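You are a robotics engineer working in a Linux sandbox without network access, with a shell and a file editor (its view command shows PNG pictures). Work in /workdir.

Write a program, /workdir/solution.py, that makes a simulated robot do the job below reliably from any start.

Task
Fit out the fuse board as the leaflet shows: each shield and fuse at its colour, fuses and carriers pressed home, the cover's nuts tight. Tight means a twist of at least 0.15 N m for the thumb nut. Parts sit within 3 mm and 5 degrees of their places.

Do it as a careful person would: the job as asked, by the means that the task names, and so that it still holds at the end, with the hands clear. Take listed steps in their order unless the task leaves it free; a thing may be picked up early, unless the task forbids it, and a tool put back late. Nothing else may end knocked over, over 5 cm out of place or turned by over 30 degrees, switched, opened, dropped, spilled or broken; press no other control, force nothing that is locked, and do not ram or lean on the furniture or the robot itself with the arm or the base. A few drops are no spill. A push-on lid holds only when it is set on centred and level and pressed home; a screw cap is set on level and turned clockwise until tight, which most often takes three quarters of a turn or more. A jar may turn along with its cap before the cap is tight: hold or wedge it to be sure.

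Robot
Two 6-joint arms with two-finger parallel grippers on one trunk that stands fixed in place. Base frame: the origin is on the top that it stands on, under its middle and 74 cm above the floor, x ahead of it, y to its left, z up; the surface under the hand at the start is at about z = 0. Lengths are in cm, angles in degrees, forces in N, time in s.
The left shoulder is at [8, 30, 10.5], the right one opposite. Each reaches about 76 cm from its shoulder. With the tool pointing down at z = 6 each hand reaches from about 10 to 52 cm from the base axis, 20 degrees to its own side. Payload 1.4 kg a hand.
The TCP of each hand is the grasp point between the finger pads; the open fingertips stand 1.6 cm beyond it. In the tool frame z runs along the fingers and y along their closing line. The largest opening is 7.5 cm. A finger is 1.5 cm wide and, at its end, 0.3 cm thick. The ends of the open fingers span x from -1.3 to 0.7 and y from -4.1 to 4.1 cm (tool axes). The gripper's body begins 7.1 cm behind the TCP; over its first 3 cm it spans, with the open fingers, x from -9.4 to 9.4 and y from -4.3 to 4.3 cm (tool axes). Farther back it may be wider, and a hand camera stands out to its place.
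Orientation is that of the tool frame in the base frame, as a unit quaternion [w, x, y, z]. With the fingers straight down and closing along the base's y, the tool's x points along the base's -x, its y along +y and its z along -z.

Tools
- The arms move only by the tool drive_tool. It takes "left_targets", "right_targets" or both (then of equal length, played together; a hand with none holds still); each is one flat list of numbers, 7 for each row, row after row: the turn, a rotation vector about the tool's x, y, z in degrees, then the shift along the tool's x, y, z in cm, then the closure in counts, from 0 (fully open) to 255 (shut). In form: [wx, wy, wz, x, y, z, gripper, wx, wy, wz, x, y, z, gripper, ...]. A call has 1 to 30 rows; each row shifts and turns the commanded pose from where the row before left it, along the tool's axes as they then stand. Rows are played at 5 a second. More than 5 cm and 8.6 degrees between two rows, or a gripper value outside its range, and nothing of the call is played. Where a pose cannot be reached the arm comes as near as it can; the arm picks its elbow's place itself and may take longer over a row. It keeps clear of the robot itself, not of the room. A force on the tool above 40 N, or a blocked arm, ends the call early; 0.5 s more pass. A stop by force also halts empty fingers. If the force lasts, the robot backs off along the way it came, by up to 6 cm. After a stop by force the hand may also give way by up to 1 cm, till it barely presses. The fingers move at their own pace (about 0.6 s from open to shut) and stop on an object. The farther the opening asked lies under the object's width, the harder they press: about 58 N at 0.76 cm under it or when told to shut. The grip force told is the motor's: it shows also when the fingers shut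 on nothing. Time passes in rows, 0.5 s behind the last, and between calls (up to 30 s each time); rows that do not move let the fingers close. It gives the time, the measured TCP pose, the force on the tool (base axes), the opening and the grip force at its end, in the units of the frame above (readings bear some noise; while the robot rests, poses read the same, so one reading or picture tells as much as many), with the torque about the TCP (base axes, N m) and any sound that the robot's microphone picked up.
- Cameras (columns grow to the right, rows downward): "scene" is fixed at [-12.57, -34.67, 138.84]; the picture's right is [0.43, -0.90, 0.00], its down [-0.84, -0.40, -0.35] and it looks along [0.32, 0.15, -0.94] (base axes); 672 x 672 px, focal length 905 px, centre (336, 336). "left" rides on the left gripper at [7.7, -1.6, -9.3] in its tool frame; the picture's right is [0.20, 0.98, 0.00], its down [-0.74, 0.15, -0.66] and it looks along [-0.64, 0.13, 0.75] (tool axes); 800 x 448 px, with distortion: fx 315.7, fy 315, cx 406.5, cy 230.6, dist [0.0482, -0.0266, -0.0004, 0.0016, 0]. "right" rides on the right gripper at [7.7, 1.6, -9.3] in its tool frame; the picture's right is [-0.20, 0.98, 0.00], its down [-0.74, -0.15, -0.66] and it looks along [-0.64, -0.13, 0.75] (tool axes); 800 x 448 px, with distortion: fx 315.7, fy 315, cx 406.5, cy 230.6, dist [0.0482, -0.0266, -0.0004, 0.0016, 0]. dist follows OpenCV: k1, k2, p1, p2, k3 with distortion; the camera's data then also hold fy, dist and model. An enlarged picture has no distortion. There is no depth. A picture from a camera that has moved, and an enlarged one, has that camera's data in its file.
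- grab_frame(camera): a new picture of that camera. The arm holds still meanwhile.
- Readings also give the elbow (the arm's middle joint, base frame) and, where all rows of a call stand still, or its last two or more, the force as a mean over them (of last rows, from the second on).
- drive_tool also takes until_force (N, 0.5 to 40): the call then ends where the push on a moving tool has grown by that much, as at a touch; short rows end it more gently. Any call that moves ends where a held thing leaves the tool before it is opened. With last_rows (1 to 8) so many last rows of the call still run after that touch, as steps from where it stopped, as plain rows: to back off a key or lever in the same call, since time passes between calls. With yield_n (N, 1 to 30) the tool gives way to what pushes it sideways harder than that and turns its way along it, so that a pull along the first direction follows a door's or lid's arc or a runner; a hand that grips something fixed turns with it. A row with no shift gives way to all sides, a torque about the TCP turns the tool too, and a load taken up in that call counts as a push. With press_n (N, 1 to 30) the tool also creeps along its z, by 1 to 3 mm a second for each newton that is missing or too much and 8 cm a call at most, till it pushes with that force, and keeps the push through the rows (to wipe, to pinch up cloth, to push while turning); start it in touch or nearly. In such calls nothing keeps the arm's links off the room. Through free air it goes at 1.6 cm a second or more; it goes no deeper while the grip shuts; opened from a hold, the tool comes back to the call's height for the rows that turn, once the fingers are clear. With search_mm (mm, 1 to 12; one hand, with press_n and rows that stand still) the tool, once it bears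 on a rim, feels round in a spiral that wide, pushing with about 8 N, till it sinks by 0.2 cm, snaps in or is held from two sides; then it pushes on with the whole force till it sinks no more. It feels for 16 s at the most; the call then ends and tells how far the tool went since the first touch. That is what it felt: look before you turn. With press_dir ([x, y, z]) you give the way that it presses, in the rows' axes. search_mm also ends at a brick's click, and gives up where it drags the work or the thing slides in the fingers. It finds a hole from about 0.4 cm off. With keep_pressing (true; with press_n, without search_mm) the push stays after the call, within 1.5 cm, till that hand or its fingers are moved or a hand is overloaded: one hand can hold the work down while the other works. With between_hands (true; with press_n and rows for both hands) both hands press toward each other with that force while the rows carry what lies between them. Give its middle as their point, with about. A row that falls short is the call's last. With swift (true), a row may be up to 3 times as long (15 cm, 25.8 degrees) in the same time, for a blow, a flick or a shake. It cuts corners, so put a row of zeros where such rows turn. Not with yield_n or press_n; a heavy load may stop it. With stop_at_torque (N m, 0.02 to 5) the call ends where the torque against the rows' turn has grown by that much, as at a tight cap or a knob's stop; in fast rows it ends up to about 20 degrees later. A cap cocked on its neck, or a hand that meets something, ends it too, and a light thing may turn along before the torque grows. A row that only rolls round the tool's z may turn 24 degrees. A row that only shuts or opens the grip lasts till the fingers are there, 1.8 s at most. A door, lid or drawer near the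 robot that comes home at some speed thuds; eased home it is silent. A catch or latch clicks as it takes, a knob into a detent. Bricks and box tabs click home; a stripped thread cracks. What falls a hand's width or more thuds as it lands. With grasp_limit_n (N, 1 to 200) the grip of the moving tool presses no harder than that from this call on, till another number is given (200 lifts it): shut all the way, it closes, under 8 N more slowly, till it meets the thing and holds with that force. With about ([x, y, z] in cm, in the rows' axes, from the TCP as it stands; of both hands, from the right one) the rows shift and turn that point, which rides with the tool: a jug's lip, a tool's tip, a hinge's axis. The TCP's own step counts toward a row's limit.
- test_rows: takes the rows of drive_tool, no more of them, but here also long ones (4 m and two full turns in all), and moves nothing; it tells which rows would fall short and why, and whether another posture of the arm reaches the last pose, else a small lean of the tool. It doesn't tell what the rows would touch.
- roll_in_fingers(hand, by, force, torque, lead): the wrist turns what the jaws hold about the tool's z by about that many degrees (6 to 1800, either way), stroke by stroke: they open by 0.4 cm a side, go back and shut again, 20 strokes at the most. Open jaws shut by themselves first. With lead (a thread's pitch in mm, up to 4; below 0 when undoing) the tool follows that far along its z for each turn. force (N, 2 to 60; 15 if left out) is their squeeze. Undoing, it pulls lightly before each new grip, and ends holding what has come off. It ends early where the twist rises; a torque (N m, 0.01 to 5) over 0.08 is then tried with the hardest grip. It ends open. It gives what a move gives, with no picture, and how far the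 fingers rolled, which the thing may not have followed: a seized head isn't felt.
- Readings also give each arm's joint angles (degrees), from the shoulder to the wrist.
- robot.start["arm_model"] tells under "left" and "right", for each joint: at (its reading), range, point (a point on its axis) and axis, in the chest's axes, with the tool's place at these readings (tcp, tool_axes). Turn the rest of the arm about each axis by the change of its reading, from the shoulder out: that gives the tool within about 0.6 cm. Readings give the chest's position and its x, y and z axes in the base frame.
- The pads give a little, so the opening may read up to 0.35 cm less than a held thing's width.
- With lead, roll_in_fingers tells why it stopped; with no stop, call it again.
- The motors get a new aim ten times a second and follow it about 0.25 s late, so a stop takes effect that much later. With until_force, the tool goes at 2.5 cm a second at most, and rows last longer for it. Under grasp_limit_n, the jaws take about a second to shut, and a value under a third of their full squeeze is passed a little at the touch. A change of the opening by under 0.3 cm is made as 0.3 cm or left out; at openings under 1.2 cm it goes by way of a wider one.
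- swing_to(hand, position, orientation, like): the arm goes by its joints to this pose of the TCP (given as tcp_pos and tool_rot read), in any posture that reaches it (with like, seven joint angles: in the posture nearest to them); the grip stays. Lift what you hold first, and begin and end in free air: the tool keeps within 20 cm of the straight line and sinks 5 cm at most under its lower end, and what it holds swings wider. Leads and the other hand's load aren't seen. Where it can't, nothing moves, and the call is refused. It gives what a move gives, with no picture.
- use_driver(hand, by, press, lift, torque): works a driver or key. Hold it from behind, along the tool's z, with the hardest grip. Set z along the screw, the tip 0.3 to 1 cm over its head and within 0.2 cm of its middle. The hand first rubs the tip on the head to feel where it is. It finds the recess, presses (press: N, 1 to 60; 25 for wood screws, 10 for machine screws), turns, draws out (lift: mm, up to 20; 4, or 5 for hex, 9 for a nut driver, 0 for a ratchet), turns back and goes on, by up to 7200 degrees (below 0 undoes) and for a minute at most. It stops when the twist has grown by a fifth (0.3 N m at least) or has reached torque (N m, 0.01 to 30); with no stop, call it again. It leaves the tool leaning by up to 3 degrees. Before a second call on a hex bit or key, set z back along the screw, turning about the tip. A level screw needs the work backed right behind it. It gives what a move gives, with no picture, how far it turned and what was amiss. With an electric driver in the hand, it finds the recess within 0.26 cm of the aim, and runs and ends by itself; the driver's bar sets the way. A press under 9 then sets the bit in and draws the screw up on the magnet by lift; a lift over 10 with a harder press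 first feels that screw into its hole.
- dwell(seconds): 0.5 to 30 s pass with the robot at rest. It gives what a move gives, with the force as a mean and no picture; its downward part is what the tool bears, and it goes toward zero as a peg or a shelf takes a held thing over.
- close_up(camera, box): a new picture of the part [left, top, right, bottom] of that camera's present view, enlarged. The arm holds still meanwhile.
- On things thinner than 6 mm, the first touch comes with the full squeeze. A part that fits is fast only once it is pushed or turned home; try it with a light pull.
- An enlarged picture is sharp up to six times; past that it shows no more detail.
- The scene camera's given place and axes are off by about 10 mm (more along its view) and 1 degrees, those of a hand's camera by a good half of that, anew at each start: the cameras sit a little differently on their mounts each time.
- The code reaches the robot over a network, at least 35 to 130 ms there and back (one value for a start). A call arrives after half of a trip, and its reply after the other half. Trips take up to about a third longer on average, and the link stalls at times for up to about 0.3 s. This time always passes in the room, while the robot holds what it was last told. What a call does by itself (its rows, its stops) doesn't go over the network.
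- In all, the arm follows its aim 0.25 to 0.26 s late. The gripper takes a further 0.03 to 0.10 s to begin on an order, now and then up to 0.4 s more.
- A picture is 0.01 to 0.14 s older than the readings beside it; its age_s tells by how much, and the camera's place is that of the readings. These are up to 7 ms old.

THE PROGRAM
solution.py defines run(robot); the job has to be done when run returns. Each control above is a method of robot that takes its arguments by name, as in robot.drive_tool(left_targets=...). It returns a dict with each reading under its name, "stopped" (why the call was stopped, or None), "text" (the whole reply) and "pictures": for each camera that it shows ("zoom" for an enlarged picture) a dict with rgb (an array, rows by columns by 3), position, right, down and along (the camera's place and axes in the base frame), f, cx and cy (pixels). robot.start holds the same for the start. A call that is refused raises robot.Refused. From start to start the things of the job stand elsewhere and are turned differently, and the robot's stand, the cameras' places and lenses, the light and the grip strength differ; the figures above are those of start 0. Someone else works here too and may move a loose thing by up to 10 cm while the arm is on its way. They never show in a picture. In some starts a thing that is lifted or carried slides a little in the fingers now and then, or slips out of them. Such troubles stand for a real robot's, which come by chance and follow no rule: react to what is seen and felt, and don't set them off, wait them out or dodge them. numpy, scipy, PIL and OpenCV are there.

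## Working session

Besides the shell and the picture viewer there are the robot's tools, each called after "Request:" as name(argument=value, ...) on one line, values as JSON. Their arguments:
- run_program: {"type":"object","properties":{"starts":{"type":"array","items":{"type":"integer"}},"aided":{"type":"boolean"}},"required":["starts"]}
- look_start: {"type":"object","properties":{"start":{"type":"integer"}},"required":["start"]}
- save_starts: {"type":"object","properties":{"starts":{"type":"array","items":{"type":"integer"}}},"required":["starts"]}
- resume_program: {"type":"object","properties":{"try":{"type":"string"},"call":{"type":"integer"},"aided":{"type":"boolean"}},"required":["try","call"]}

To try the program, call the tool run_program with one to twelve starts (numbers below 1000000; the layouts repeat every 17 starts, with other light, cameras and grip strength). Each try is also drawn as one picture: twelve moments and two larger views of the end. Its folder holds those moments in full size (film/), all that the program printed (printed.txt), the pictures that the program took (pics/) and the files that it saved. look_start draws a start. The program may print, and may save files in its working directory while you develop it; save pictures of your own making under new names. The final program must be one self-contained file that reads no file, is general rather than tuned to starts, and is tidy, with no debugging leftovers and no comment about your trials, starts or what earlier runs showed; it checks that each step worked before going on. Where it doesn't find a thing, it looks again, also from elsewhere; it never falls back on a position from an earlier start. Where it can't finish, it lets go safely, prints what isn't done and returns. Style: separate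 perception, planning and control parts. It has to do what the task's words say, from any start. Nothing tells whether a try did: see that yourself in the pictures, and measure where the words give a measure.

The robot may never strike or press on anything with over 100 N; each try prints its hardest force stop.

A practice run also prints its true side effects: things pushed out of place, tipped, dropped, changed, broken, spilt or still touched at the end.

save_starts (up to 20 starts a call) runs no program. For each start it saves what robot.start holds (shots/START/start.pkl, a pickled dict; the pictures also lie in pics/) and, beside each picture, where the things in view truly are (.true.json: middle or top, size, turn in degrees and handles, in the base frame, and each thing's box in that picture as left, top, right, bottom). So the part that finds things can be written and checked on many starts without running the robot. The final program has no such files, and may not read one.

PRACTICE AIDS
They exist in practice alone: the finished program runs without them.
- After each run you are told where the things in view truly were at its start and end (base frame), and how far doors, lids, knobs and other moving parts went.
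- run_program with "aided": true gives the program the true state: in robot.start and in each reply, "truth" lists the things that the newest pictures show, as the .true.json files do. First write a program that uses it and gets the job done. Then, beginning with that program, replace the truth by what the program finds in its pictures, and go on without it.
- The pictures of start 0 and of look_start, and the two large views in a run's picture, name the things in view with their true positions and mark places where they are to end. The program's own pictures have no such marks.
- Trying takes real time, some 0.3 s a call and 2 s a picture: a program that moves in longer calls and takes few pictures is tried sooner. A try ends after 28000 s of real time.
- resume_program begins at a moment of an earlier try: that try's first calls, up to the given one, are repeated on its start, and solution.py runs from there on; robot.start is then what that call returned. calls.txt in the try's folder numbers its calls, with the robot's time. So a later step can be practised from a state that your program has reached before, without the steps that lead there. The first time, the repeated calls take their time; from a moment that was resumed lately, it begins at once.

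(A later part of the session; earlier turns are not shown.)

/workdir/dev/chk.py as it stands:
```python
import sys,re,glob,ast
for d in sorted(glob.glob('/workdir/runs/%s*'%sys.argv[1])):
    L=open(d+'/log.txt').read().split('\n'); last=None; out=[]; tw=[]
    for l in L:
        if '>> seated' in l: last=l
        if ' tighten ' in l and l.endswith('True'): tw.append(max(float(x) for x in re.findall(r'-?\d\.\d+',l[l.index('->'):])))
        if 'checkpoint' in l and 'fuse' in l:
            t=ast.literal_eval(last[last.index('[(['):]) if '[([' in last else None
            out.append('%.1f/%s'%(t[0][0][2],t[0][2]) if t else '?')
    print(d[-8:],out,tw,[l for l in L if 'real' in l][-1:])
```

Request:
run_program(starts=[166,167,168,169,170,171,172,173], aided=true)

```text
start 166: the program ran to its end; ended at 1937 s after 1428 calls; force stops 0; side effects: none; picture: runs/079_start166/film.png
truly, at the start (base frame, cm): white fuse shield middle [34.3, -2.3, 0.5], turned 114.0 degrees; blue fuse shield middle [38.8, -13.6, 0.5], turned -92.0 degrees; red fuse shield middle [44.2, 5.6, 0.5], turned -83.0 degrees; green fuse shield middle [43.0, -3.3, 0.5], turned 97.0 degrees; fuse cover middle [34.9, -62.8, 2.6], turned -91.0 degrees; white cartridge fuse middle [41.7, -8.2, 0.3], turned 40.0 degrees; blue cartridge fuse middle [11.5, -7.9, 0.5], turned 126.0 degrees; red cartridge fuse middle [21.2, 8.4, 0.6], turned 73.0 degrees; green cartridge fuse middle [31.4, -8.0, 0.8], turned -23.0 degrees; fuse carrier middle [12.4, -43.4, 1.6], turned -162.0 degrees; fuse carrier middle [17.8, -54.8, 1.6], turned -13.0 degrees; fuse carrier middle [24.3, -58.7, 1.6], turned -12.0 degrees; fuse carrier middle [26.5, -73.0, 1.6], turned 113.0 degrees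; thumb nut middle [33.1, 22.3, 0.7], turned 140.0 degrees; thumb nut middle [18.4, 13.0, 0.7], turned 28.0 degrees; fuse board leaflet middle [58.6, -38.3, 13.3], turned -107.0 degrees
truly, at the end (base frame, cm): red fuse shield middle [32.4, -31.7, 4.7], turned -90.0 degrees; green fuse shield middle [32.5, -35.1, 4.7], turned -90.0 degrees; fuse cover middle [32.4, -30.0, 8.3], turned -90.0 degrees; fuse carrier middle [32.5, -35.1, 6.8], turned -90.0 degrees; fuse carrier middle [32.5, -28.3, 6.8], turned -90.0 degrees; fuse carrier middle [32.5, -24.9, 6.8], turned -89.0 degrees; fuse carrier middle [32.5, -31.7, 6.8], turned 90.0 degrees; thumb nut middle [32.5, -38.3, 9.8], turned -31.0 degrees; thumb nut middle [32.5, -21.7, 9.8], turned 110.0 degrees
2 setbacks; [1428] !! The fuse board is fitted out.

start 167: the program ran to its end; ended at 2118 s after 1563 calls; force stops 0; side effects: none; picture: runs/079_start167/film.png
truly, at the start (base frame, cm): white fuse shield middle [46.3, 39.1, 0.5], turned -109.0 degrees; blue fuse shield middle [31.6, 36.7, 0.5], turned -91.0 degrees; red fuse shield middle [44.8, 50.9, 0.5], turned -143.0 degrees; green fuse shield middle [36.6, 48.1, 0.5], turned -74.0 degrees; fuse cover middle [40.2, -10.0, 2.6], turned 96.0 degrees; white cartridge fuse middle [34.8, 48.6, 1.3], turned 3.0 degrees; blue cartridge fuse middle [21.9, 28.2, 0.5], turned 79.0 degrees; red cartridge fuse middle [44.4, 40.0, 1.6], turned 22.0 degrees; green cartridge fuse middle [22.6, 48.3, 1.5], turned -65.0 degrees; fuse carrier middle [19.5, 9.7, 1.6], turned -38.0 degrees; fuse carrier middle [9.4, -2.7, 1.6], turned -165.0 degrees; fuse carrier middle [19.7, -11.1, 1.6], turned -78.0 degrees; fuse carrier middle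 [21.0, -23.3, 1.6], turned 39.0 degrees; thumb nut middle [17.1, 56.0, 0.7], turned -157.0 degrees; thumb nut middle [9.8, 48.5, 0.7], turned 105.0 degrees; fuse rest middle [26.1, 49.1, 1.2], turned -76.0 degrees
truly, at the end (base frame, cm): white fuse shield middle [32.5, 25.1, 4.7], turned 90.0 degrees; blue fuse shield middle [32.5, 21.7, 4.7], turned -90.0 degrees; red fuse shield middle [32.5, 18.2, 4.7], turned 90.0 degrees; green fuse shield middle [32.5, 15.0, 4.7], turned 90.0 degrees; fuse cover middle [32.6, 19.9, 8.3], turned 90.0 degrees; white cartridge fuse middle [32.5, 25.1, 6.5], turned -90.0 degrees; red cartridge fuse middle [32.5, 18.3, 6.8], turned -90.0 degrees; green cartridge fuse middle [32.5, 14.9, 7.0], turned -90.0 degrees; fuse carrier middle [32.5, 25.1, 6.8], turned 90.0 degrees; fuse carrier middle [32.5, 18.3, 6.8], turned -90.0 degrees; fuse carrier middle [32.5, 21.7, 6.8], turned -90.0 degrees; fuse carrier middle [32.5, 14.9, 6.8], turned -90.0 degrees; thumb nut middle [32.5, 11.7, 9.8], turned 71.0 degrees; thumb nut middle [32.5, 28.3, 9.8], turned 177.0 degrees; fuse rest middle [26.1, 49.1, 1.2], turned -76.0 degrees
0 setbacks; [1563] !! The fuse board is fitted out.

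start 168: the program ran to its end; ended at 1946 s after 1561 calls; force stops 0; side effects: none; picture: runs/079_start168/film.png
truly, at the start (base frame, cm): white fuse shield middle [44.7, 56.2, 0.5], turned -86.0 degrees; blue fuse shield middle [48.4, 41.3, 0.5], turned -132.0 degrees; red fuse shield middle [49.8, 74.4, 0.5], turned -4.0 degrees; green fuse shield middle [36.2, 59.1, 0.5], turned -58.0 degrees; fuse cover middle [47.4, 1.8, 2.6], turned 128.0 degrees; white cartridge fuse middle [34.6, 57.0, 1.3], turned -137.0 degrees; blue cartridge fuse middle [37.9, 47.4, 0.5], turned 126.0 degrees; red cartridge fuse middle [20.7, 64.8, 0.6], turned -124.0 degrees; green cartridge fuse middle [25.3, 53.1, 0.8], turned -166.0 degrees; fuse carrier middle [14.0, 25.0, 1.6], turned 38.0 degrees; fuse carrier middle [17.1, 7.2, 1.6], turned -135.0 degrees; fuse carrier middle [32.8, 4.9, 1.6], turned -126.0 degrees; fuse carrier middle [10.1, 3.3, 1.6], turned 28.0 degrees; thumb nut middle [37.8, 67.4, 0.7], turned -38.0 degrees; thumb nut middle [12.6, 59.8, 0.7], turned -70.0 degrees; fuse rest middle [21.0, 53.9, 1.2], turned -71.0 degrees
truly, at the end (base frame, cm): white fuse shield middle [32.6, 35.1, 4.7], turned -90.0 degrees; blue fuse shield middle [32.6, 31.7, 4.7], turned 90.0 degrees; red fuse shield middle [32.6, 28.3, 4.7], turned 90.0 degrees; green fuse shield middle [32.5, 24.9, 4.7], turned 90.0 degrees; fuse cover middle [32.6, 30.0, 8.3], turned 90.0 degrees; white cartridge fuse middle [32.5, 35.1, 6.5], turned 90.0 degrees; blue cartridge fuse middle [32.5, 31.7, 6.7], turned -90.0 degrees; red cartridge fuse middle [32.5, 28.3, 6.8], turned 90.0 degrees; green cartridge fuse middle [32.4, 24.9, 7.0], turned 90.0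 degrees; fuse carrier middle [32.5, 24.9, 6.8], turned -90.0 degrees; fuse carrier middle [32.5, 35.1, 6.8], turned -89.0 degrees; fuse carrier middle [32.5, 31.7, 6.8], turned 90.0 degrees; fuse carrier middle [32.5, 28.3, 6.8], turned -90.0 degrees; thumb nut middle [32.5, 21.7, 9.8], turned -149.0 degrees; thumb nut middle [32.5, 38.3, 9.8], turned -102.0 degrees; fuse rest middle [20.9, 53.9, 1.2], turned -72.0 degrees
2 setbacks; [1561] !! The fuse board is fitted out.

start 169: the program ran to its end; ended at 2091 s after 1631 calls; force stops 0; side effects: none; picture: runs/079_start169/film.png
truly, at the start (base frame, cm): white fuse shield middle [51.6, 3.0, 0.5], turned 85.0 degrees; blue fuse shield middle [37.9, -13.6, 0.5], turned -110.0 degrees; red fuse shield middle [36.1, 13.2, 0.5], turned -10.0 degrees; green fuse shield middle [38.1, -3.8, 0.5], turned -77.0 degrees; fuse cover middle [55.1, -55.4, 2.6], turned -18.0 degrees; white cartridge fuse middle [30.8, 0.4, 0.3], turned 161.0 degrees; blue cartridge fuse middle [17.0, -20.5, 0.5], turned -32.0 degrees; red cartridge fuse middle [13.7, -0.2, 0.6], turned -37.0 degrees; green cartridge fuse middle [32.1, -1.9, 0.8], turned -22.0 degrees; fuse carrier middle [11.8, -46.1, 1.6], turned 88.0 degrees; fuse carrier middle [34.6, -53.8, 1.6], turned 104.0 degrees; fuse carrier middle [41.4, -53.2, 1.6], turned -18.0 degrees; fuse carrier middle [8.0, -59.8, 1.6], turned -144.0 degrees; thumb nut middle [38.7, 20.2, 0.7], turned 167.0 degrees; thumb nut middle [16.6, 15.2, 0.7], turned 16.0 degrees; fuse board leaflet middle [52.9, -23.2, 13.3], turned -89.0 degrees
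truly, at the end (base frame, cm): white fuse shield middle [32.6, -24.8, 4.7], turned 90.0 degrees; red fuse shield middle [32.5, -31.6, 4.7], turned 90.0 degrees; fuse cover middle [32.6, -29.9, 8.3], turned -90.0 degrees; fuse carrier middle [32.5, -28.3, 6.8], turned 90.0 degrees; fuse carrier middle [32.5, -24.9, 6.8], turned 91.0 degrees; fuse carrier middle [32.5, -35.1, 6.8], turned -90.0 degrees; fuse carrier middle [32.5, -31.7, 6.8], turned -89.0 degrees; thumb nut middle [32.5, -38.3, 9.8], turned -89.0 degrees; thumb nut middle [32.5, -21.7, 9.8], turned -52.0 degrees
1 setbacks; [1631] !! The fuse board is fitted out.

start 170: the program ran to its end; ended at 2087 s after 1556 calls; force stops 0; side effects: none; picture: runs/079_start170/film.png
truly, at the start (base frame, cm): white fuse shield middle [58.0, 8.9, 0.5], turned -147.0 degrees; blue fuse shield middle [41.4, 16.0, 0.5], turned 178.0 degrees; red fuse shield middle [39.6, 28.8, 0.5], turned -10.0 degrees; green fuse shield middle [46.2, 7.9, 0.5], turned -134.0 degrees; fuse cover middle [37.6, -43.1, 2.6], turned -67.0 degrees; white cartridge fuse middle [36.3, 10.3, 0.3], turned -61.0 degrees; blue cartridge fuse middle [23.4, 13.6, 0.5], turned 46.0 degrees; red cartridge fuse middle [13.7, 6.6, 1.9], turned -72.0 degrees; green cartridge fuse middle [15.9, -0.3, 2.1], turned -72.0 degrees; fuse carrier middle [16.3, -21.5, 1.6], turned -162.0 degrees; fuse carrier middle [22.5, -35.8, 1.6], turned -54.0 degrees; fuse carrier middle [21.8, -42.5, 1.6], turned 97.0 degrees; fuse carrier middle [20.1, -49.6, 1.6], turned -111.0 degrees; thumb nut middle [18.5, 25.1, 0.7], turned 136.0 degrees; thumb nut middle [11.6, 23.8, 0.7], turned -113.0 degrees; fuse board leaflet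 middle [61.1, -21.4, 13.3], turned -80.0 degrees
truly, at the end (base frame, cm): white fuse shield middle [32.4, -5.0, 4.7], turned -90.0 degrees; blue fuse shield middle [32.6, -8.3, 4.7], turned 90.0 degrees; red fuse shield middle [32.5, -11.7, 4.7], turned -90.0 degrees; green fuse shield middle [32.5, -15.1, 4.7], turned -90.0 degrees; fuse cover middle [32.6, -10.1, 8.3], turned -90.0 degrees; fuse carrier middle [32.5, -15.1, 6.8], turned 90.0 degrees; fuse carrier middle [32.5, -11.7, 6.8], turned 90.0 degrees; fuse carrier middle [32.5, -8.3, 6.8], turned -90.0 degrees; fuse carrier middle [32.5, -4.9, 6.8], turned 90.0 degrees; thumb nut middle [32.5, -1.7, 9.8], turned -32.0 degrees; thumb nut middle [32.5, -18.3, 9.8], turned 85.0 degrees
0 setbacks; [1556] !! The fuse board is fitted out.

start 171: the program ran to its end; ended at 2165 s after 1698 calls; force stops 0; side effects: none; picture: runs/079_start171/film.png
truly, at the start (base frame, cm): white fuse shield middle [42.6, 10.2, 0.5], turned -86.0 degrees; blue fuse shield middle [34.9, -2.0, 0.5], turned 43.0 degrees; red fuse shield middle [50.5, 12.5, 0.5], turned -61.0 degrees; green fuse shield middle [33.3, 6.9, 0.5], turned -78.0 degrees; fuse cover middle [46.2, -58.4, 2.6], turned 81.0 degrees; white cartridge fuse middle [41.5, 3.0, 0.3], turned -107.0 degrees; blue cartridge fuse middle [13.8, -1.8, 0.5], turned 152.0 degrees; red cartridge fuse middle [34.3, 15.0, 0.6], turned -24.0 degrees; green cartridge fuse middle [17.9, 7.2, 0.8], turned 84.0 degrees; fuse carrier middle [19.4, -34.0, 1.6], turned -138.0 degrees; fuse carrier middle [22.1, -51.1, 1.6], turned 168.0 degrees; fuse carrier middle [29.5, -49.5, 1.6], turned -128.0 degrees; fuse carrier middle [14.8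, -59.7, 1.6], turned -39.0 degrees; thumb nut middle [42.1, 26.5, 0.7], turned 63.0 degrees; thumb nut middle [10.6, 14.1, 0.7], turned 119.0 degrees; fuse board leaflet middle [62.6, -23.6, 13.3], turned -80.0 degrees
truly, at the end (base frame, cm): white fuse shield middle [32.5, -14.8, 4.7], turned -90.0 degrees; red fuse shield middle [32.4, -21.7, 4.7], turned -90.0 degrees; green fuse shield middle [32.5, -25.1, 4.7], turned 90.0 degrees; fuse cover middle [32.5, -20.0, 8.3], turned 90.0 degrees; fuse carrier middle [32.5, -14.9, 6.8], turned -90.0 degrees; fuse carrier middle [32.5, -21.7, 6.8], turned 90.0 degrees; fuse carrier middle [32.5, -18.3, 6.8], turned 90.0 degrees; fuse carrier middle [32.5, -25.1, 6.8], turned -90.0 degrees; thumb nut middle [32.5, -28.3, 9.8], turned -92.0 degrees; thumb nut middle [32.5, -11.7, 9.8], turned 50.0 degrees
1 setbacks; [1698] !! The fuse board is fitted out.

start 172: the program ran to its end; ended at 2281 s after 1739 calls; force stops 0; side effects: none; picture: runs/079_start172/film.png
truly, at the start (base frame, cm): white fuse shield middle [52.4, 21.8, 0.5], turned 101.0 degrees; blue fuse shield middle [41.4, 23.4, 0.5], turned -24.0 degrees; red fuse shield middle [27.5, 34.1, 0.5], turned 4.0 degrees; green fuse shield middle [32.7, 23.5, 0.5], turned -65.0 degrees; fuse cover middle [36.5, -30.5, 2.6], turned -90.0 degrees; white cartridge fuse middle [34.0, 32.5, 0.3], turned 20.0 degrees; blue cartridge fuse middle [27.2, 18.0, 0.5], turned 36.0 degrees; red cartridge fuse middle [18.0, 26.2, 0.6], turned -151.0 degrees; green cartridge fuse middle [11.9, 21.0, 0.8], turned -175.0 degrees; fuse carrier middle [11.9, -7.1, 1.6], turned -96.0 degrees; fuse carrier middle [24.7, -33.1, 1.6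], turned 160.0 degrees; fuse carrier middle [29.9, -36.3, 1.6], turned 7.0 degrees; fuse carrier middle [16.4, -23.6, 1.6], turned -152.0 degrees; thumb nut middle [29.2, 44.9, 0.7], turned -65.0 degrees; thumb nut middle [11.5, 38.9, 0.7], turned -26.0 degrees; fuse rest middle [22.9, 22.2, 1.2], turned -86.0 degrees
truly, at the end (base frame, cm): white fuse shield middle [32.6, 5.1, 4.7], turned 90.0 degrees; blue fuse shield middle [32.6, 1.8, 4.7], turned -90.0 degrees; red fuse shield middle [32.6, -1.7, 4.7], turned -90.0 degrees; green fuse shield middle [32.5, -5.0, 4.7], turned -90.0 degrees; fuse cover middle [32.6, -0.1, 8.3], turned -90.0 degrees; white cartridge fuse middle [32.4, 5.1, 6.5], turned -90.0 degrees; fuse carrier middle [32.5, 5.1, 6.8], turned -90.0 degrees; fuse carrier middle [32.5, 1.7, 6.8], turned -90.0 degrees; fuse carrier middle [32.5, -1.7, 6.8], turned 90.0 degrees; fuse carrier middle [32.5, -5.1, 6.8], turned -90.0 degrees; thumb nut middle [32.5, 8.3, 9.8], turned -126.0 degrees; thumb nut middle [32.5, -8.3, 9.8], turned 53.0 degrees; fuse rest middle [22.7, 22.2, 1.2], turned -87.0 degrees
4 setbacks; [1739] !! The fuse board is fitted out.

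start 173: the program ran to its end; ended at 2046 s after 1516 calls; force stops 0; side effects: none; picture: runs/079_start173/film.png
truly, at the start (base frame, cm): white fuse shield middle [36.1, 4.4, 0.5], turned -103.0 degrees; blue fuse shield middle [46.7, -24.5, 0.5], turned -31.0 degrees; red fuse shield middle [54.0, 5.6, 0.5], turned -73.0 degrees; green fuse shield middle [40.1, -3.1, 0.5], turned -84.0 degrees; fuse cover middle [50.6, -55.1, 2.6], turned 85.0 degrees; white cartridge fuse middle [42.5, -9.6, 0.3], turned -49.0 degrees; blue cartridge fuse middle [38.7, -13.5, 0.5], turned -50.0 degrees; red cartridge fuse middle [19.8, -1.7, 1.9], turned -122.0 degrees; green cartridge fuse middle [34.8, -9.3, 0.8], turned 110.0 degrees; fuse carrier middle [15.2, -43.6, 1.6], turned -43.0 degrees; fuse carrier middle [7.2, -48.7, 1.6], turned -27.0 degrees; fuse carrier middle [11.3, -62.0, 1.6], turned 99.0 degrees; fuse carrier middle [29.6, -59.8, 1.6], turned -138.0 degrees; thumb nut middle [26.9, 15.0, 0.7], turned -173.0 degrees; thumb nut middle [31.3, 11.9, 0.7], turned -40.0 degrees; fuse board leaflet middle [62.0, -21.9, 13.3], turned -88.0 degrees
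truly, at the end (base frame, cm): white fuse shield middle [32.4, -24.9, 4.7], turned 90.0 degrees; red fuse shield middle [32.5, -31.7, 4.7], turned -90.0 degrees; green fuse shield middle [32.5, -35.1, 4.7], turned 90.0 degrees; fuse cover middle [32.6, -29.9, 8.3], turned 90.0 degrees; fuse carrier middle [32.5, -35.1, 6.8], turned 90.0 degrees; fuse carrier middle [32.5, -31.7, 6.8], turned -90.0 degrees; fuse carrier middle [32.5, -24.9, 6.8], turned 90.0 degrees; fuse carrier middle [32.5, -28.3, 6.8], turned 90.0 degrees; thumb nut middle [32.5, -38.3, 9.8], turned -106.0 degrees; thumb nut middle [32.5, -21.7, 9.8], turned 41.0 degrees
0 setbacks; [1516] !! The fuse board is fitted out.
```

```bash
cd /workdir; python3 dev/chk.py 079; grep '!!' runs/079*/log.txt | grep -v "fitted out" | cut -c6-170
```

```text
start166 ['6.5/0', '6.7/128', '6.8/1', '7.0/0'] [0.37, 0.41] ['[1428] real 1698']
start167 ['6.5/2', '6.7/2', '6.8/2', '7.0/2'] [0.36, 0.38] ['[1563] real 1835']
start168 ['6.5/3', '6.7/2', '6.8/61', '7.0/8'] [0.39, 0.37] ['[1561] real 1749']
start169 ['6.5/103', '6.7/0', '6.8/2', '7.0/128'] [0.37, 0.36] ['[1631] real 1877']
start170 ['6.5/2', '6.7/0', '6.8/1', '7.0/1'] [0.38, 0.37] ['[1556] real 1760']
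start171 ['6.5/3', '6.7/25', '6.8/1', '7.0/1'] [0.39, 0.37] ['[1698] real 1805']
start172 ['6.5/2', '6.7/128', '6.8/155', '7.0/155'] [0.47, 0.38] ['[1739] real 1931']
start173 ['6.5/1', '6.7/1', '6.8/1', '7.0/1'] [0.39, 0.39] ['[1516] real 1691']
079_start166/log.txt:[379] !! Trying again: the fingers didn't get hold of the blue fuse
079_start166/log.txt:[402] !! Trying again: the fingers didn't get hold of the blue fuse
079_start168/log.txt:[535] !! Trying again: the red fuse has gone
079_start168/log.txt:[630] !! Trying again: the fingers didn't get hold of the green fuse
079_start169/log.txt:[381] !! Trying again: the white fuse isn't where it was
079_start171/log.txt:[238] !! Trying again: the red shield has gone
079_start172/log.txt:[490] !! Trying again: the left arm stopped: stopped in row 3 (left hand): the held thing left the tool; the commanded pose is now the measured 
079_start172/log.txt:[521] !! Trying again: the fingers didn't get hold of the red fuse
079_start172/log.txt:[1468] !! Trying again: the left arm stopped: stopped in row 5 (left hand): the held thing left the tool; the commanded pose is now the measured
079_start172/log.txt:[1503] !! Trying again: no clear way for the left arm
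```

```bash
cd /workdir && f(){ awk -F'[][]' -v a=$2 -v b=$3 '$2>=a && $2<=b' runs/$1/log.txt | grep -v " board r\| board l\|observe [0-9.]*s *$\|   seated\|press" | cut -c1-170; echo; }; f 079_start166 355 430; f 079_start168 605 660; f 079_start172 470 545; f 079_start172 1455 1530; f 074_start149 405 490 | head -24
```

```text
[356] >> seated white fuse [-0.   -0.03  0.01  7.21 -0.    4.18] [([32.5, -24.9, 6.5], -90.0, 0, [6.1, 6.8])]
[356] checkpoint whitefuse
[356] == blue fuse t 0
[360]    choose blue fuse [11.14 -7.58  0.52] right cost 8.3 open 3.2 skew 0 lean 10 direct
[365]    thing r 0.92 [11.33 -7.34  0.44] slope 2.8 yaw 127.5 blue fuse -> [11.3  -7.33  0.52] 0 127 0.92
[366]    choose blue fuse [11.3  -7.33  0.52] right cost 7.6 open 3.6 skew 0 lean 10 direct
[369]    thing r 0.91 [11.27 -7.33  0.41] slope 2.3 yaw 127.5 blue fuse -> [11.24 -7.31  0.52] 0 127 0.91
[370]    choose blue fuse [11.24 -7.31  0.52] right cost 7.7 open 3.6 skew 0 lean 10 direct
[373]    thing r 0.92 [11.27 -7.33  0.43] slope 2.9 yaw 127.7 blue fuse -> [11.24 -7.31  0.52] 0 127 0.91
[375]    thing r 0.93 [11.3  -7.35  0.47] slope 0.0 yaw 126.7 blue fuse -> [11.29 -7.33  0.52] 0 127 0.93
[378]    lower 2.50 z 2.71 F [-0.2 -3.2  8.5] w 3.57
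[379] !! Trying again: the fingers didn't get hold of the blue fuse
[384]    choose blue fuse [11.29 -7.33  0.52] right cost 2.4 open 4.5 skew 10 lean 25 relay
[390]    thing r 0.84 [11.11 -7.06  0.36] slope 0.0 yaw 127.1 blue fuse -> [11.2  -7.16  0.52] 0 127 0.84
[393]    thing r 0.76 [11.08 -7.07  0.5 ] slope 0.1 yaw 127.4 blue fuse -> [11.1  -7.09  0.52] 0 127 0.76
[398]    lower 1.80 z 2.07 F [ 1.  -2.2 11. ] w 4.56
[400]    shut  z 2.84 F [-0.01 -0.11 -0.01] w 1.56
[402] !! Trying again: the fingers didn't get hold of the blue fuse
[408]    choose blue fuse [11.38 -7.44  0.89] right cost 3.4 open 5.0 skew 20 lean 35 relay
[414]    thing r 0.77 [10.65 -7.63  0.57] slope 1.9 yaw 125.7 blue fuse -> [10.62 -7.6   0.52] 0 128 0.69
[415]    choose blue fuse [10.62 -7.6   0.52] right cost 2.7 open 1.6 skew 0 lean 10 relay
[421]    thing r 0.89 [10.82 -7.74  0.53] slope 0.0 yaw 127.7 blue fuse -> [10.83 -7.74  0.52] 0 128 0.89
[424]    thing r 0.90 [10.72 -7.8   0.68] slope 0.0 yaw 127.6 blue fuse -> [10.84 -7.74  0.52] 0 128 0.90
[428]    lower 1.81 z 2.03 F [1.1 1.5 8.1] w 1.67

[616] >> seated red fuse [-0.   -0.05  0.02 -1.95 -0.   -1.28] [([32.5, 28.3, 6.8], 90.0, 61, [5.9, 7.7])]
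[616] checkpoint redfuse
[616] == green fuse t 0
[616]    choose green fuse [24.41 52.88  0.83] left cost 7.1 open 5.1 skew 0 lean 10 direct
[624]    thing l 0.92 [24.89 53.19  0.56] slope 1.3 yaw 14.1 green fuse -> [24.8  53.12  0.84] 0 14 0.88
[626]    thing l 0.90 [24.91 53.14  0.63] slope 1.3 yaw 14.1 green fuse -> [24.83 53.08  0.84] 0 14 0.88
[629]    lower 2.29 z 2.50 F [1.9 1.1 6.1] w 5.14
[630] !! Trying again: the fingers didn't get hold of the green fuse
[631]    choose green fuse [24.83 53.08  0.84] left cost 3.7 open 5.1 skew 0 lean 10 direct
[636]    thing l 0.83 [25.04 53.16  0.6 ] slope 1.0 yaw 14.2 green fuse -> [24.9  53.08  0.84] 0 14 0.82
[638]    thing l 0.71 [24.99 53.12  0.7 ] slope 1.0 yaw 14.3 green fuse -> [24.88 53.05  0.83] 0 13 0.70
[643]    lower 1.65 z 1.87 F [ 0.6 -0.7  8.4] w 5.14
[648]    shut  z 2.70 F [-0.6  -0.67 -0.1 ] w 3.4
[650]    held l 0.92 [25.16 53.04  2.65] slope 0.3 yaw 13.4 grip [ -0.15   0.03   1.62   0.   -10.03  -0.  ] w 3.40
[659]    held l 0.93 [31.94 24.52  8.97] slope 10.2 yaw -90.0 grip [ -0.14   0.03   1.62   0.   -10.03  -0.  ] w 3.40

[470] >> seated blue fuse [ 0.   -0.07  0.02 -5.63 -0.   -3.15] [([32.5, 1.7, 6.7], -90.0, 128, [6.0, 7.4])]
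[470] checkpoint bluefuse
[470] == red fuse t 0
[474]    choose red fuse [16.75 26.34  0.64] left cost 1.9 open 4.8 skew -10 lean 5 relay
[479]    thing l 0.85 [16.69 26.71  0.6 ] slope 0.6 yaw 29.2 red fuse -> [16.67 26.7   0.64] 0 29 0.80
[483]    thing l 0.78 [16.69 26.53  0.71] slope 5.6 yaw 25.2 red fuse -> [16.73 26.58  0.63] 0 29 0.74
[488]    lower 1.67 z 1.84 F [-2.   0.4 10.6] w 4.91
[490]    .. drive_tool sound: None stopped: stopped in row 3 (left hand): the held thing left the tool; the commanded pose is now the measured one [-1.3, -0.9, 0.6] [-0.1
[490] !! Trying again: the left arm stopped: stopped in row 3 (left hand): the held thing left the tool; the commanded pose is now the measured one
[496]    choose red fuse [16.59 26.49  0.87] left cost 2.4 open 3.9 skew 0 lean 10 relay
[501]    thing l 0.88 [16.84 26.47  0.65] slope 0.6 yaw 27.6 red fuse -> [16.84 26.48  0.64] 0 28 0.82
[502]    choose red fuse [16.84 26.48  0.64] left cost 4.4 open 4.8 skew -10 lean 10 relay
[507]    thing l 0.93 [16.9  26.48  0.49] slope 1.1 yaw 27.7 red fuse -> [16.88 26.46  0.64] 0 28 0.92
[510]    thing l 0.88 [16.83 26.36  0.72] slope 4.9 yaw 25.5 red fuse -> [16.85 26.39  0.63] 0 28 0.78
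[514]    lower 1.88 z 2.08 F [1.2 0.9 8.9] w 4.79
[519]    shut  z 3.07 F [ 0.26 -0.19  0.35] w 0.66
[521] !! Trying again: the fingers didn't get hold of the red fuse
[525]    choose red fuse [16.7  26.29  1.08] left cost 2.8 open 4.2 skew 10 lean 0 relay
[530]    thing l 0.91 [16.97 26.46  0.56] slope 1.6 yaw 27.2 red fuse -> [16.94 26.45  0.64] 0 28 0.91
[531]    choose red fuse [16.94 26.45  0.64] left cost 5.2 open 4.8 skew -10 lean 20 relay
[536]    thing l 0.82 [16.97 26.52  0.69] slope 1.7 yaw 26.7 red fuse -> [16.99 26.56  0.63] 0 28 0.77
[539]    thing l 0.94 [17.1  26.57  0.45] slope 0.0 yaw 28.4 red fuse -> [16.93 26.48  0.63] 0 28 0.94
[544]    lower 1.50 z 1.77 F [-3.3 -0.6 14.6] w 4.83

[1458]    thing l 0.95 [10.01 39.42  0.65] slope 1.6 yaw -4.6 nut -> [10.   39.42  0.7 ] 0 0 0.95
[1461]    thing l 0.88 [10.13 39.45  0.86] slope 0.8 yaw 0.5 nut -> [10.1  39.44  0.7 ] 0 0 0.88
[1467]    shut  z 2.16 F [0.27 0.47 0.12] w 2.19
[1468]    .. drive_tool sound: None stopped: stopped in row 5 (left hand): the held thing left the tool; the commanded pose is now the measured one [1.4, 0.0, -0.9] [0.6,
[1468] !! Trying again: the left arm stopped: stopped in row 5 (left hand): the held thing left the tool; the commanded pose is now the measured one
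[1474]    observe 0.3s nut [10.3, 39.4, 0.7] 0.87
[1482]    choose nut [10.27 39.38  0.7 ] left cost 5.8 open 3.7 skew 0 lean 35 relay
[1487]    thing l 0.92 [10.03 39.34  0.64] slope 1.3 yaw -0.1 nut -> [10.02 39.33  0.7 ] 0 -0 0.92
[1488]    choose nut [10.02 39.33  0.7 ] left cost 5.9 open 3.7 skew 0 lean 35 relay
[1491]    thing l 0.92 [ 9.99 39.35  0.61] slope 1.8 yaw 3.3 nut -> [10.   39.36  0.7 ] 0 -0 0.92
[1492]    choose nut [10.   39.36  0.7 ] left cost 5.9 open 3.7 skew 0 lean 35 relay
[1495]    thing l 0.92 [10.01 39.37  0.66] slope 1.9 yaw 3.2 nut -> [10.01 39.37  0.7 ] 0 -0 0.92
[1497]    thing l 0.88 [10.15 39.37  0.74] slope 0.4 yaw 1.8 nut -> [10.15 39.38  0.7 ] 0 -0 0.88
[1500]    shut  z 1.97 F [-0.66 -0.39  0.08] w 2.14
[1502]    held l 0.90 [10.31 39.6   2.75] slope 1.1 yaw -0.2 grip [  0.55   0.43   1.26  12.57  33.92 -38.87] w 2.14
[1503] !! Trying again: no clear way for the left arm
[1504]    held l 0.90 [10.3  39.6   2.75] slope 1.1 yaw -0.2 grip [  0.55   0.42   1.26  12.57  33.92 -38.87] w 2.14
[1514]    held l 0.88 [17.94  8.11  7.2 ] slope 0.4 yaw 119.9 grip [  0.59   0.46   1.26  12.44  33.97 -38.91] w 2.06
[1519]    lower 1.07 z 2.23 F [-0.1  0.6  3.2] w 2.06
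[1527]    choose nut [18.09  7.84  0.7 ] right cost 0.6 open 3.7 skew 0 lean 0 direct

[408]    shut  z 2.81 F [-0.45  0.18 -0.78] w 1.61
[410] !! Trying again: the fingers didn't get hold of the blue fuse
[416]    choose blue fuse [11.34 -7.49  0.85] right cost 3.2 open 5.0 skew 20 lean 35 relay
[421]    observe 0.8s blue fuse [10.3, -7.7, 0.5] 0.86
[422]    thing r 0.79 [10.37 -7.71  0.54] slope 1.9 yaw 124.4 blue fuse -> [10.35 -7.7   0.52] 0 127 0.70
[424]    choose blue fuse [10.35 -7.7   0.52] right cost 2.8 open 2.0 skew 0 lean 35 relay
[430]    thing r 0.91 [10.57 -7.98  0.63] slope 1.2 yaw 126.1 blue fuse -> [10.7  -7.91  0.52] 0 126 0.90
[433]    thing r 0.88 [10.56 -7.98  0.68] slope 0.0 yaw 126.2 blue fuse -> [10.82 -7.83  0.52] 0 126 0.88
[438]    lower 1.73 z 1.97 F [-2.9 -5.2 13. ] w 1.99
[443]    shut  z 2.15 F [ 0.31  0.38 -0.08] w 0.88
[456]    lower 0.85 z 1.91 F [-1.3 -1.1  6.2] w 0.88
[459]    choose blue fuse [ 24.19 -10.39   0.52] right cost 0.0 open 4.2 skew 0 lean 0 direct
[465]    thing r 0.94 [ 24.55 -10.     0.23] slope 1.0 yaw 141.2 blue fuse -> [ 24.63 -10.1    0.52] 0 141 0.93
[467]    thing r 0.93 [24.52 -9.96  0.29] slope 0.0 yaw 140.9 blue fuse -> [ 24.6  -10.07   0.52] 0 141 0.93
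[472]    lower 1.69 z 1.81 F [ 0.  -0.6  6.8] w 4.17
[477]    shut  z 2.19 F [-0.82 -1.21  0.06] w 2.48
[479]    held r 0.95 [24.53 -9.8   2.68] slope 0.3 yaw 140.7 grip [ 0.04 -0.01  1.42  0.   -0.1  -0.  ] w 2.48
[488]    held r 0.94 [ 32.41 -27.77   8.54] slope 0.5 yaw -89.0 grip [ 0.04 -0.01  1.42  0.   -0.1  -0.  ] w 2.48
```

```bash
cd /workdir && cat src/00_head.py src/50_control.py src/32_calibration.py
```

```text
"""Fits out the fuse board: shields, fuses, carriers, cover and thumb nuts, in the leaflet's order.

The file has five parts: geometry, models, perception, planning and control, followed by the job
that ties them together. Lengths are in cm, angles in degrees, forces in N and torques in N m.
"""
import bisect
import contextlib
import copy
import itertools
import math
from collections import namedtuple
from functools import lru_cache

import cv2
import numpy as np
from scipy.spatial import ConvexHull
from scipy.spatial.transform import Rotation


class Setback(Exception):
    """A step didn't work out."""


# ======================================================================================
# Control
# ======================================================================================

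class Arm:
    """Moves one arm in true coordinates, making up for its joints' errors, friction and softness."""

    def __init__(self, robot, side, calibration):
        self.robot, self.side, self.calibration = robot, side, calibration
        self.kin = Kinematics(robot.start, side)
        self.usual_lag = {way: np.array([0.2, 0.45, 0.5, 0.45, 0.25, 0.35]) for way in (-1, 1)}
        self.lag = copy.deepcopy(self.usual_lag)
        self.heading = np.zeros(6)
        self.closure = 0
        self.read(robot.start)
        self.take_hold(None, None)
        self.nominal_mount = inverse(self.kin.pose(self.joints)) @ camera_pose(robot.start["pictures"][side])
        self.mount, self.body = self.nominal_mount, body_points(self.nominal_mount[:3, 3])
        self.aim, self.push, self.in_step = self.joints, np.zeros(6), False

    def read(self, reply):
        """Takes the joint angles from a reply, sharpened by the pose that it tells."""
        joints = np.array(reply[self.side + "_joint angles"])[JOINTS]
        pose, jacobian = self.kin.jacobian(joints)
        told = Rotation.from_quat(np.roll(reply[self.side + "_tool_rot"], -1)).as_matrix()
        error = np.r_[reply[self.side + "_tcp_pos"] - pose[:3, 3], turn_of(told @ pose[:3, :3].T)]
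        weighted = jacobian.T / np.repeat([0.008, 0.04], 3) ** 2
        self.joints = joints + np.linalg.solve(weighted @ jacobian + np.eye(6) / 0.03 ** 2, weighted @ error)
        self.opening = reply[self.side + "_grip_width"]
        self.force = np.array(reply.get(self.side + "_mean force", reply[self.side + "_ft_force"]))
        self.twist = reply[self.side + "_wrist_torque"][2]

    def bend(self, joints, heading):
        return self.calibration.bend(self.side, self.kin, joints, heading)

    @property
    def posture(self):
        return self.joints + self.bend(self.joints, self.heading)

    @property
    def tool(self):
        return self.kin.pose(self.posture)

    @property
    def parked(self):
        return np.abs(self.posture - PARKED).max() < 10

    def rows(self, aims, pace, angle=8.0):
        """drive_tool's rows through some joint aims, at most pace cm and angle degrees apart."""
        rows = []
        for first, second in zip([self.aim + self.push] + aims, aims):
            for count in itertools.count(1 + int(np.abs(second - first).max() / angle)):
                poses = [self.kin.pose(joints) for joints in np.linspace(first, second, count + 1)]
                steps = [step_between(*pair) for pair in zip(poses, poses[1:])]
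                if all(norm(step[:3]) <= pace and norm(step[3:]) <= angle for step in steps):
                    break
            rows += [[*step[3:].tolist(), *step[:3].tolist(), self.closure] for step in steps]
        return rows

    def targets(self, rows):
        return {self.side + "_targets": [value for row in rows for value in row]}

    def may_go(self, path):
        """Whether the robot's guard against meeting itself would let the arm come down through some postures."""
        aims = [tucked(self.aim), tucked(path[0])] + [posture - self.bend(posture, np.zeros(6)) for posture in path]
        try:
            return "fall short" not in self.robot.test_rows(**self.targets(self.rows(aims, 25, 50)))["text"]
        except self.robot.Refused:
            return False

    def drive(self, aims, pace=3.5, rest=1, **options):
        """Plays joint aims and then rests for some rows."""
        rows = self.rows(aims, pace) + [[0] * 6 + [self.closure]] * rest
        for first in range(0, len(rows), 30):
            try:
                reply = self.robot.drive_tool(**self.targets(rows[first:first + 30]), **options)
            except self.robot.Refused as refusal:
                self.in_step = False
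                raise Setback("the %s arm was refused: %s" % (self.side, refusal)) from None
            self.read(reply)
            if reply["stopped"] or "out of reach" in reply["text"]:
                self.aim, self.push, self.in_step = self.joints, np.zeros(6), False
                raise Setback("the %s arm stopped: %s" % (self.side, reply["stopped"] or "out of reach"))

    def get_in_step(self):
        """Gives the arm an absolute aim where it stands, so that its aim is known again."""
        pose = self.kin.pose(self.joints)
        orientation = np.roll(Rotation.from_matrix(pose[:3, :3]).as_quat(), 1)
        try:
            reply = self.robot.swing_to(hand=self.side, position=pose[:3, 3].tolist(), orientation=orientation.tolist(),
                                        like=np.insert(self.joints, 2, 0).tolist())
        except self.robot.Refused:
            return
        self.aim, self.push, self.in_step = self.joints, np.zeros(6), not reply["stopped"]
        self.read(reply)

    def manages(self, move, *arguments):
        """Makes a move that the robot may well stop. Tells whether it ran to its end."""
        try:
            move(*arguments)
            return True
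        except Setback:
            self.get_in_step()
            return False

    def follow(self, path, pace=3.5, rest=1, **options):
        """Goes through true postures. Each joint that has to move is led by as much as it trails."""
        aims, aim, last, heading = [], self.aim, self.posture, self.heading
        for posture in path:
            moving = np.abs(posture - last) > 0.035
            heading = np.where(moving, np.sign(posture - last), heading)
            lead = np.where(heading > 0, self.lag[1], -self.lag[-1])
            aim = np.where(moving, posture - self.bend(posture, heading) + lead, aim)
            aim = np.clip(aim, self.kin.limits[:, 0] + 0.3, self.kin.limits[:, 1] - 0.3)
            last = np.where(moving, posture, last)
            aims.append(aim)
        self.heading = heading
        self.drive(aims, pace, rest, **options)
        self.aim, self.push = aim, np.zeros(6)
        if np.abs(aim - self.joints).max() > 6:
            self.aim, self.in_step = self.joints, False
            raise Setback("the %s arm didn't get where it was sent" % self.side)

    def line(self, pose, spacing):
        start, posture, path = self.tool, self.posture, []
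        step = step_between(start, pose)
        count = max(1, math.ceil(max(norm(step[:3]) / spacing, norm(step[3:]) / 6)))
        for share in np.arange(1, count + 1) / count:
            posture = self.kin.solve(stepped(start, step * share), posture)
            if posture is None or np.abs(posture - np.clip(posture, *self.kin.limits.T)).max() > 3:
                raise Setback("the %s arm can't reach along a line" % self.side)
            path.append(posture)
        return path

    def glide(self, pose, pace=1.0, rest=1):
        """Goes straight to a pose, pace cm in a row."""
        self.follow(self.line(pose, pace), max(3 * pace, 1.5), rest)

    def learn_lag(self, before):
        """Notes how far the joints that were last led in free air came to rest behind their aims."""
        for joint in np.flatnonzero(np.abs(self.aim - before) > 1e-6):
            way = int(self.heading[joint])
            trail = np.clip(way * (self.aim[joint] - self.joints[joint]), -0.3, 1.4)
            for lag, gain in ((self.lag[way], 0.6), (self.usual_lag[way], 0.04)):
                lag[joint] += gain * (trail - lag[joint])

    def traverse(self, route):
        """Goes a long way through free air, to where the joints will trail differently."""
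        self.get_in_step()
        self.lag, before = copy.deepcopy(self.usual_lag), self.aim
        for posture in route:
            self.follow([posture], 2.5 if self.held else 3.5)
        self.learn_lag(before)

    def settle(self, pose, tolerance=0.05, tries=3):
        """Creeps onto a nearby pose in free air."""
        for _ in range(tries):
            if close(self.tool, pose, tolerance, 15 * tolerance):
                return
            before = self.aim
            self.glide(pose)
            self.learn_lag(before)

    def rise(self, height):
        """Goes straight up by a height, or by as much of it as the arm reaches."""
        for share in (1, 0.6, 0.3):
            pose = raised(self.tool, height * share)
            if self.kin.margin(self.kin.solve(pose, self.posture)) > 0.5:
                return self.glide(pose, 0.7)

    def lower(self, pose, stride=0.35, give=0.38):
        """Sinks straight to a pose, unless something holds the tool up. Tells how far above the pose it stays."""
        height = self.tool[2, 3] - pose[2, 3]
        for level in np.linspace(height, 0, 2 + int(abs(height) / stride))[1:]:
            self.glide(raised(pose, level), 0.4)
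            before, height = height, self.tool[2, 3] - pose[2, 3]
            if height - level > give + 0.3 * (self.force[2] < 1.5) and before - height < 0.4 * stride:
                break
        return height

    def press(self, force, steps=5):
        """Leans on what the tool touches with a force (base axes), by bending the joints' springs."""
        jacobian = self.kin.jacobian(self.joints)[1][:3]
        push = np.degrees(jacobian.T @ force / 100) / STIFFNESS
        self.drive([self.aim + self.push + (push - self.push) * (k + 1) / steps for k in range(steps)], 3.5, 2)
        self.push = push

    def push_down(self, force):
        """Presses down till about that force is felt, however far the thing gives, and lets up again."""
        asked = force
        for _ in range(3):
            if not self.manages(self.press, -Z * asked) or self.force[2] > force - 2.5:
                break
            asked += min(force - self.force[2], 9)
        self.manages(self.press, -Z * (2 + asked - force) * self.push.any())

    def open_to(self, width):
        self.closure = float(np.clip(255 * (1 - width / WIDEST), 0, 255))
        self.manages(self.drive, [], 3.5, 2)

    def shut(self, squeeze):
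        """Shuts the fingers. The joints' springs are eased, or the first touch would set the arm sliding."""
        self.closure, eased = 255, self.joints + (self.usual_lag[1] - self.usual_lag[-1]) / 2
        self.drive([eased], rest=2, grasp_limit_n=squeeze)
        self.aim, self.push = eased, np.zeros(6)

    def shut_at(self, pose, squeeze, slack):
        """Shuts the fingers at a pose, anew where they end more than slack too high. Gives the pose they began at."""
        opening = self.opening
        for again in (False, True, True):
            if again:
                self.open_to(opening)
            self.settle(pose, 0.07)
            tool = self.tool
            self.shut(squeeze)
            if self.tool[2, 3] - pose[2, 3] < slack:
                break
        return tool

    def take_hold(self, thing, hold, askew=False):
        """Notes what the fingers have shut on, its pose in the tool frame, and whether it is jammed askew."""
        self.held, self.hold, self.askew = thing, hold, askew
        self.width, self.droop, self.tries = self.opening, None, 0
        if thing:
            thing.held = True

    def blocks(self):
        tool = self.tool
        return [solid.at(tool) for solid in hand_solids(round(self.opening, 2))]

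    def bodies(self):
        return self.kin.links(self.posture) + self.blocks()

    def load(self, margin=0.0):
        """The bodies of what the hand holds, or a box with a margin round it."""
        if not self.held:
            return []
        kind = self.held.kind
        solids = [Solid.box(-kind.half - margin, kind.half + margin)] if margin else kind.solids
        return [solid.at(self.tool @ self.hold) for solid in solids]

    def points(self):
        """Points on the hand and on what it holds, in the tool frame."""
        load = [carry(self.hold, skin(self.held.kind))] if self.held else []
        return np.vstack([self.body, finger_points(round(self.opening, 1))] + load)

    def look(self, zoom=1.0, at=None):
        """A view from the hand's camera, enlarged round a point."""
        lens = self.robot.start["pictures"][self.side]
        size, centre = np.array(lens["rgb"].shape[1::-1]), np.array([lens["cx"], lens["cy"]])
        if at is not None:
            ray = carry(inverse(self.tool @ self.mount), at)
            centre = centre + lens["f"] * ray[:2] / max(ray[2], 1)
        half = size / 2 / zoom
        centre = np.clip(centre, half, size - half)
        box = np.r_[centre - half, centre + half].tolist()
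        picture = self.robot.close_up(camera=self.side, box=box)["pictures"]["zoom"]
        view = View(picture["rgb"], picture["f"], (picture["cx"], picture["cy"]), camera_pose(picture))
        self.update(view)
        return view

    def update(self, *views):
        """Puts views that were taken at the present posture where the calibration now has them."""
        for view in views:
            view.pose, view.blocks = self.tool @ self.mount, self.blocks()

    def learn(self, views, seen, height=None):
        learnt = self.calibration.learn(self.side, self.kin, self.joints, self.heading, seen, height)
        self.update(*views)
        return learnt


def camera_doubt(camera, pose, size):
    """The covariance of where a thing seems to be, seen by a camera whose mount is off by about size."""
    between = inverse(pose) @ camera
    rotation, place = between[:3, :3], between[:3, 3]
    effect = np.block([[rotation, np.radians(np.cross(place, rotation.T).T)], [np.zeros((3, 3)), rotation]])
    return effect @ spread_of(0.7, 0.7, 1.6, 0.8, 0.8, 0.8) @ effect.T * size ** 2


def find_mount(shots, nominal):
    """A hand camera's true pose in the tool frame, from (view, opening) pairs that show the fingers."""
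    first, opening = shots[0]
    for view, _ in shots:
        view.pose, view.blocks = np.eye(4), []
    tool = inverse(nominal)
    spread = camera_doubt(np.eye(4), tool, 0.6)
    starts = [shifted(tool, Z * depth) for depth in np.arange(-2.4, 2.5, 0.4)]
    start = locate([first], finger_shape(opening), starts, 1.6, spread, tries=3, grain=0.1).pose
    scores = []
    for view, opening in shots:
        tool, spread, score = fit([view], finger_shape(opening), tool, spread, 0.12, start=start)
        start = tool
        scores.append(score)
    return inverse(tool), min(scores)


class Calibration:
    """How far the arms' true joint angles lie from their readings, and where the board stands.

    Each joint has an offset, gives way under the arm's weight and trails by its play when it moves.
    A Kalman filter learns these from things that are seen to lie flat and from the board.
    """

    SLOTS = {"left": slice(0, 18), "right": slice(18, 36)}

    def __init__(self):
        mean = [0, 0, 0, 0, 0, 0] + [0, 0.3, 0.5, 1.8, 0, 0] + [0.15, 0.05, 0.05, 0.05, 0.05, 0.05]
        deviation = [1, 1, 1.2, 2.5, 2, 2] + [0, 0.5, 0.7, 1.5, 1.2, 0] + [0.05] * 6
        self.state = np.array(mean * 2 + [0, 0, 0], float)
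        self.spread = spread_of(*deviation * 2, 4, 4, 6)

    @property
    def board(self):
        return upright((*self.state[36:38], 0), self.state[38])

    def set_board(self, pose):
        self.state[36:] = *pose[:2, 3], bearing(pose[:3, 0])

    @staticmethod
    def terms(kin, joints, heading):
        return np.hstack([np.eye(6), np.diag(kin.loads(joints)), -np.diag(heading)])

    def bend(self, side, kin, joints, heading):
        return self.terms(kin, joints, heading) @ self.state[self.SLOTS[side]]

    def learn(self, side, kin, joints, heading, seen, height=None):
        """Takes in a fit of the board or, with a height, of a thing that lies flat at that height."""
        place, rotation = seen.pose[:3, 3], seen.pose[:3, :3]
        rates = np.zeros((6, len(self.state)))
        jacobian = kin.jacobian(joints + self.bend(side, kin, joints, heading), place)[1]
        rates[:, self.SLOTS[side]] = jacobian @ self.terms(kin, joints, heading)
        if height is None:
            rates[[0, 1, 5], [36, 37, 38]] = -1
            error, rows = np.r_[place - self.board[:3, 3], turn_of(rotation @ self.board[:3, :3].T)], slice(6)
        else:
            up = rotation[:, 2] * np.sign(rotation[2, 2])
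            error, rows = np.r_[0, 0, place[2] - height, np.degrees(np.cross(Z, up))], slice(2, 5)
        axes = np.kron(np.eye(2), rotation)
        noise = 4 * axes @ seen.spread @ axes.T + spread_of(0.06, 0.06, 0.08, 0.2, 0.2, 0.2)
        rates, error, noise = rates[rows], error[rows], noise[rows, rows]
        drift = np.zeros(len(self.state))
        drift[self.SLOTS[side]][:6] = 0.03 ** 2
        spread = self.spread + np.diag(drift)
        surprise = np.linalg.inv(rates @ spread @ rates.T + noise)
        if error @ surprise @ error > 60:
            return False
        gain = spread @ rates.T @ surprise
        self.state = self.state - gain @ error
        self.spread = spread - gain @ rates @ spread
        return True
```

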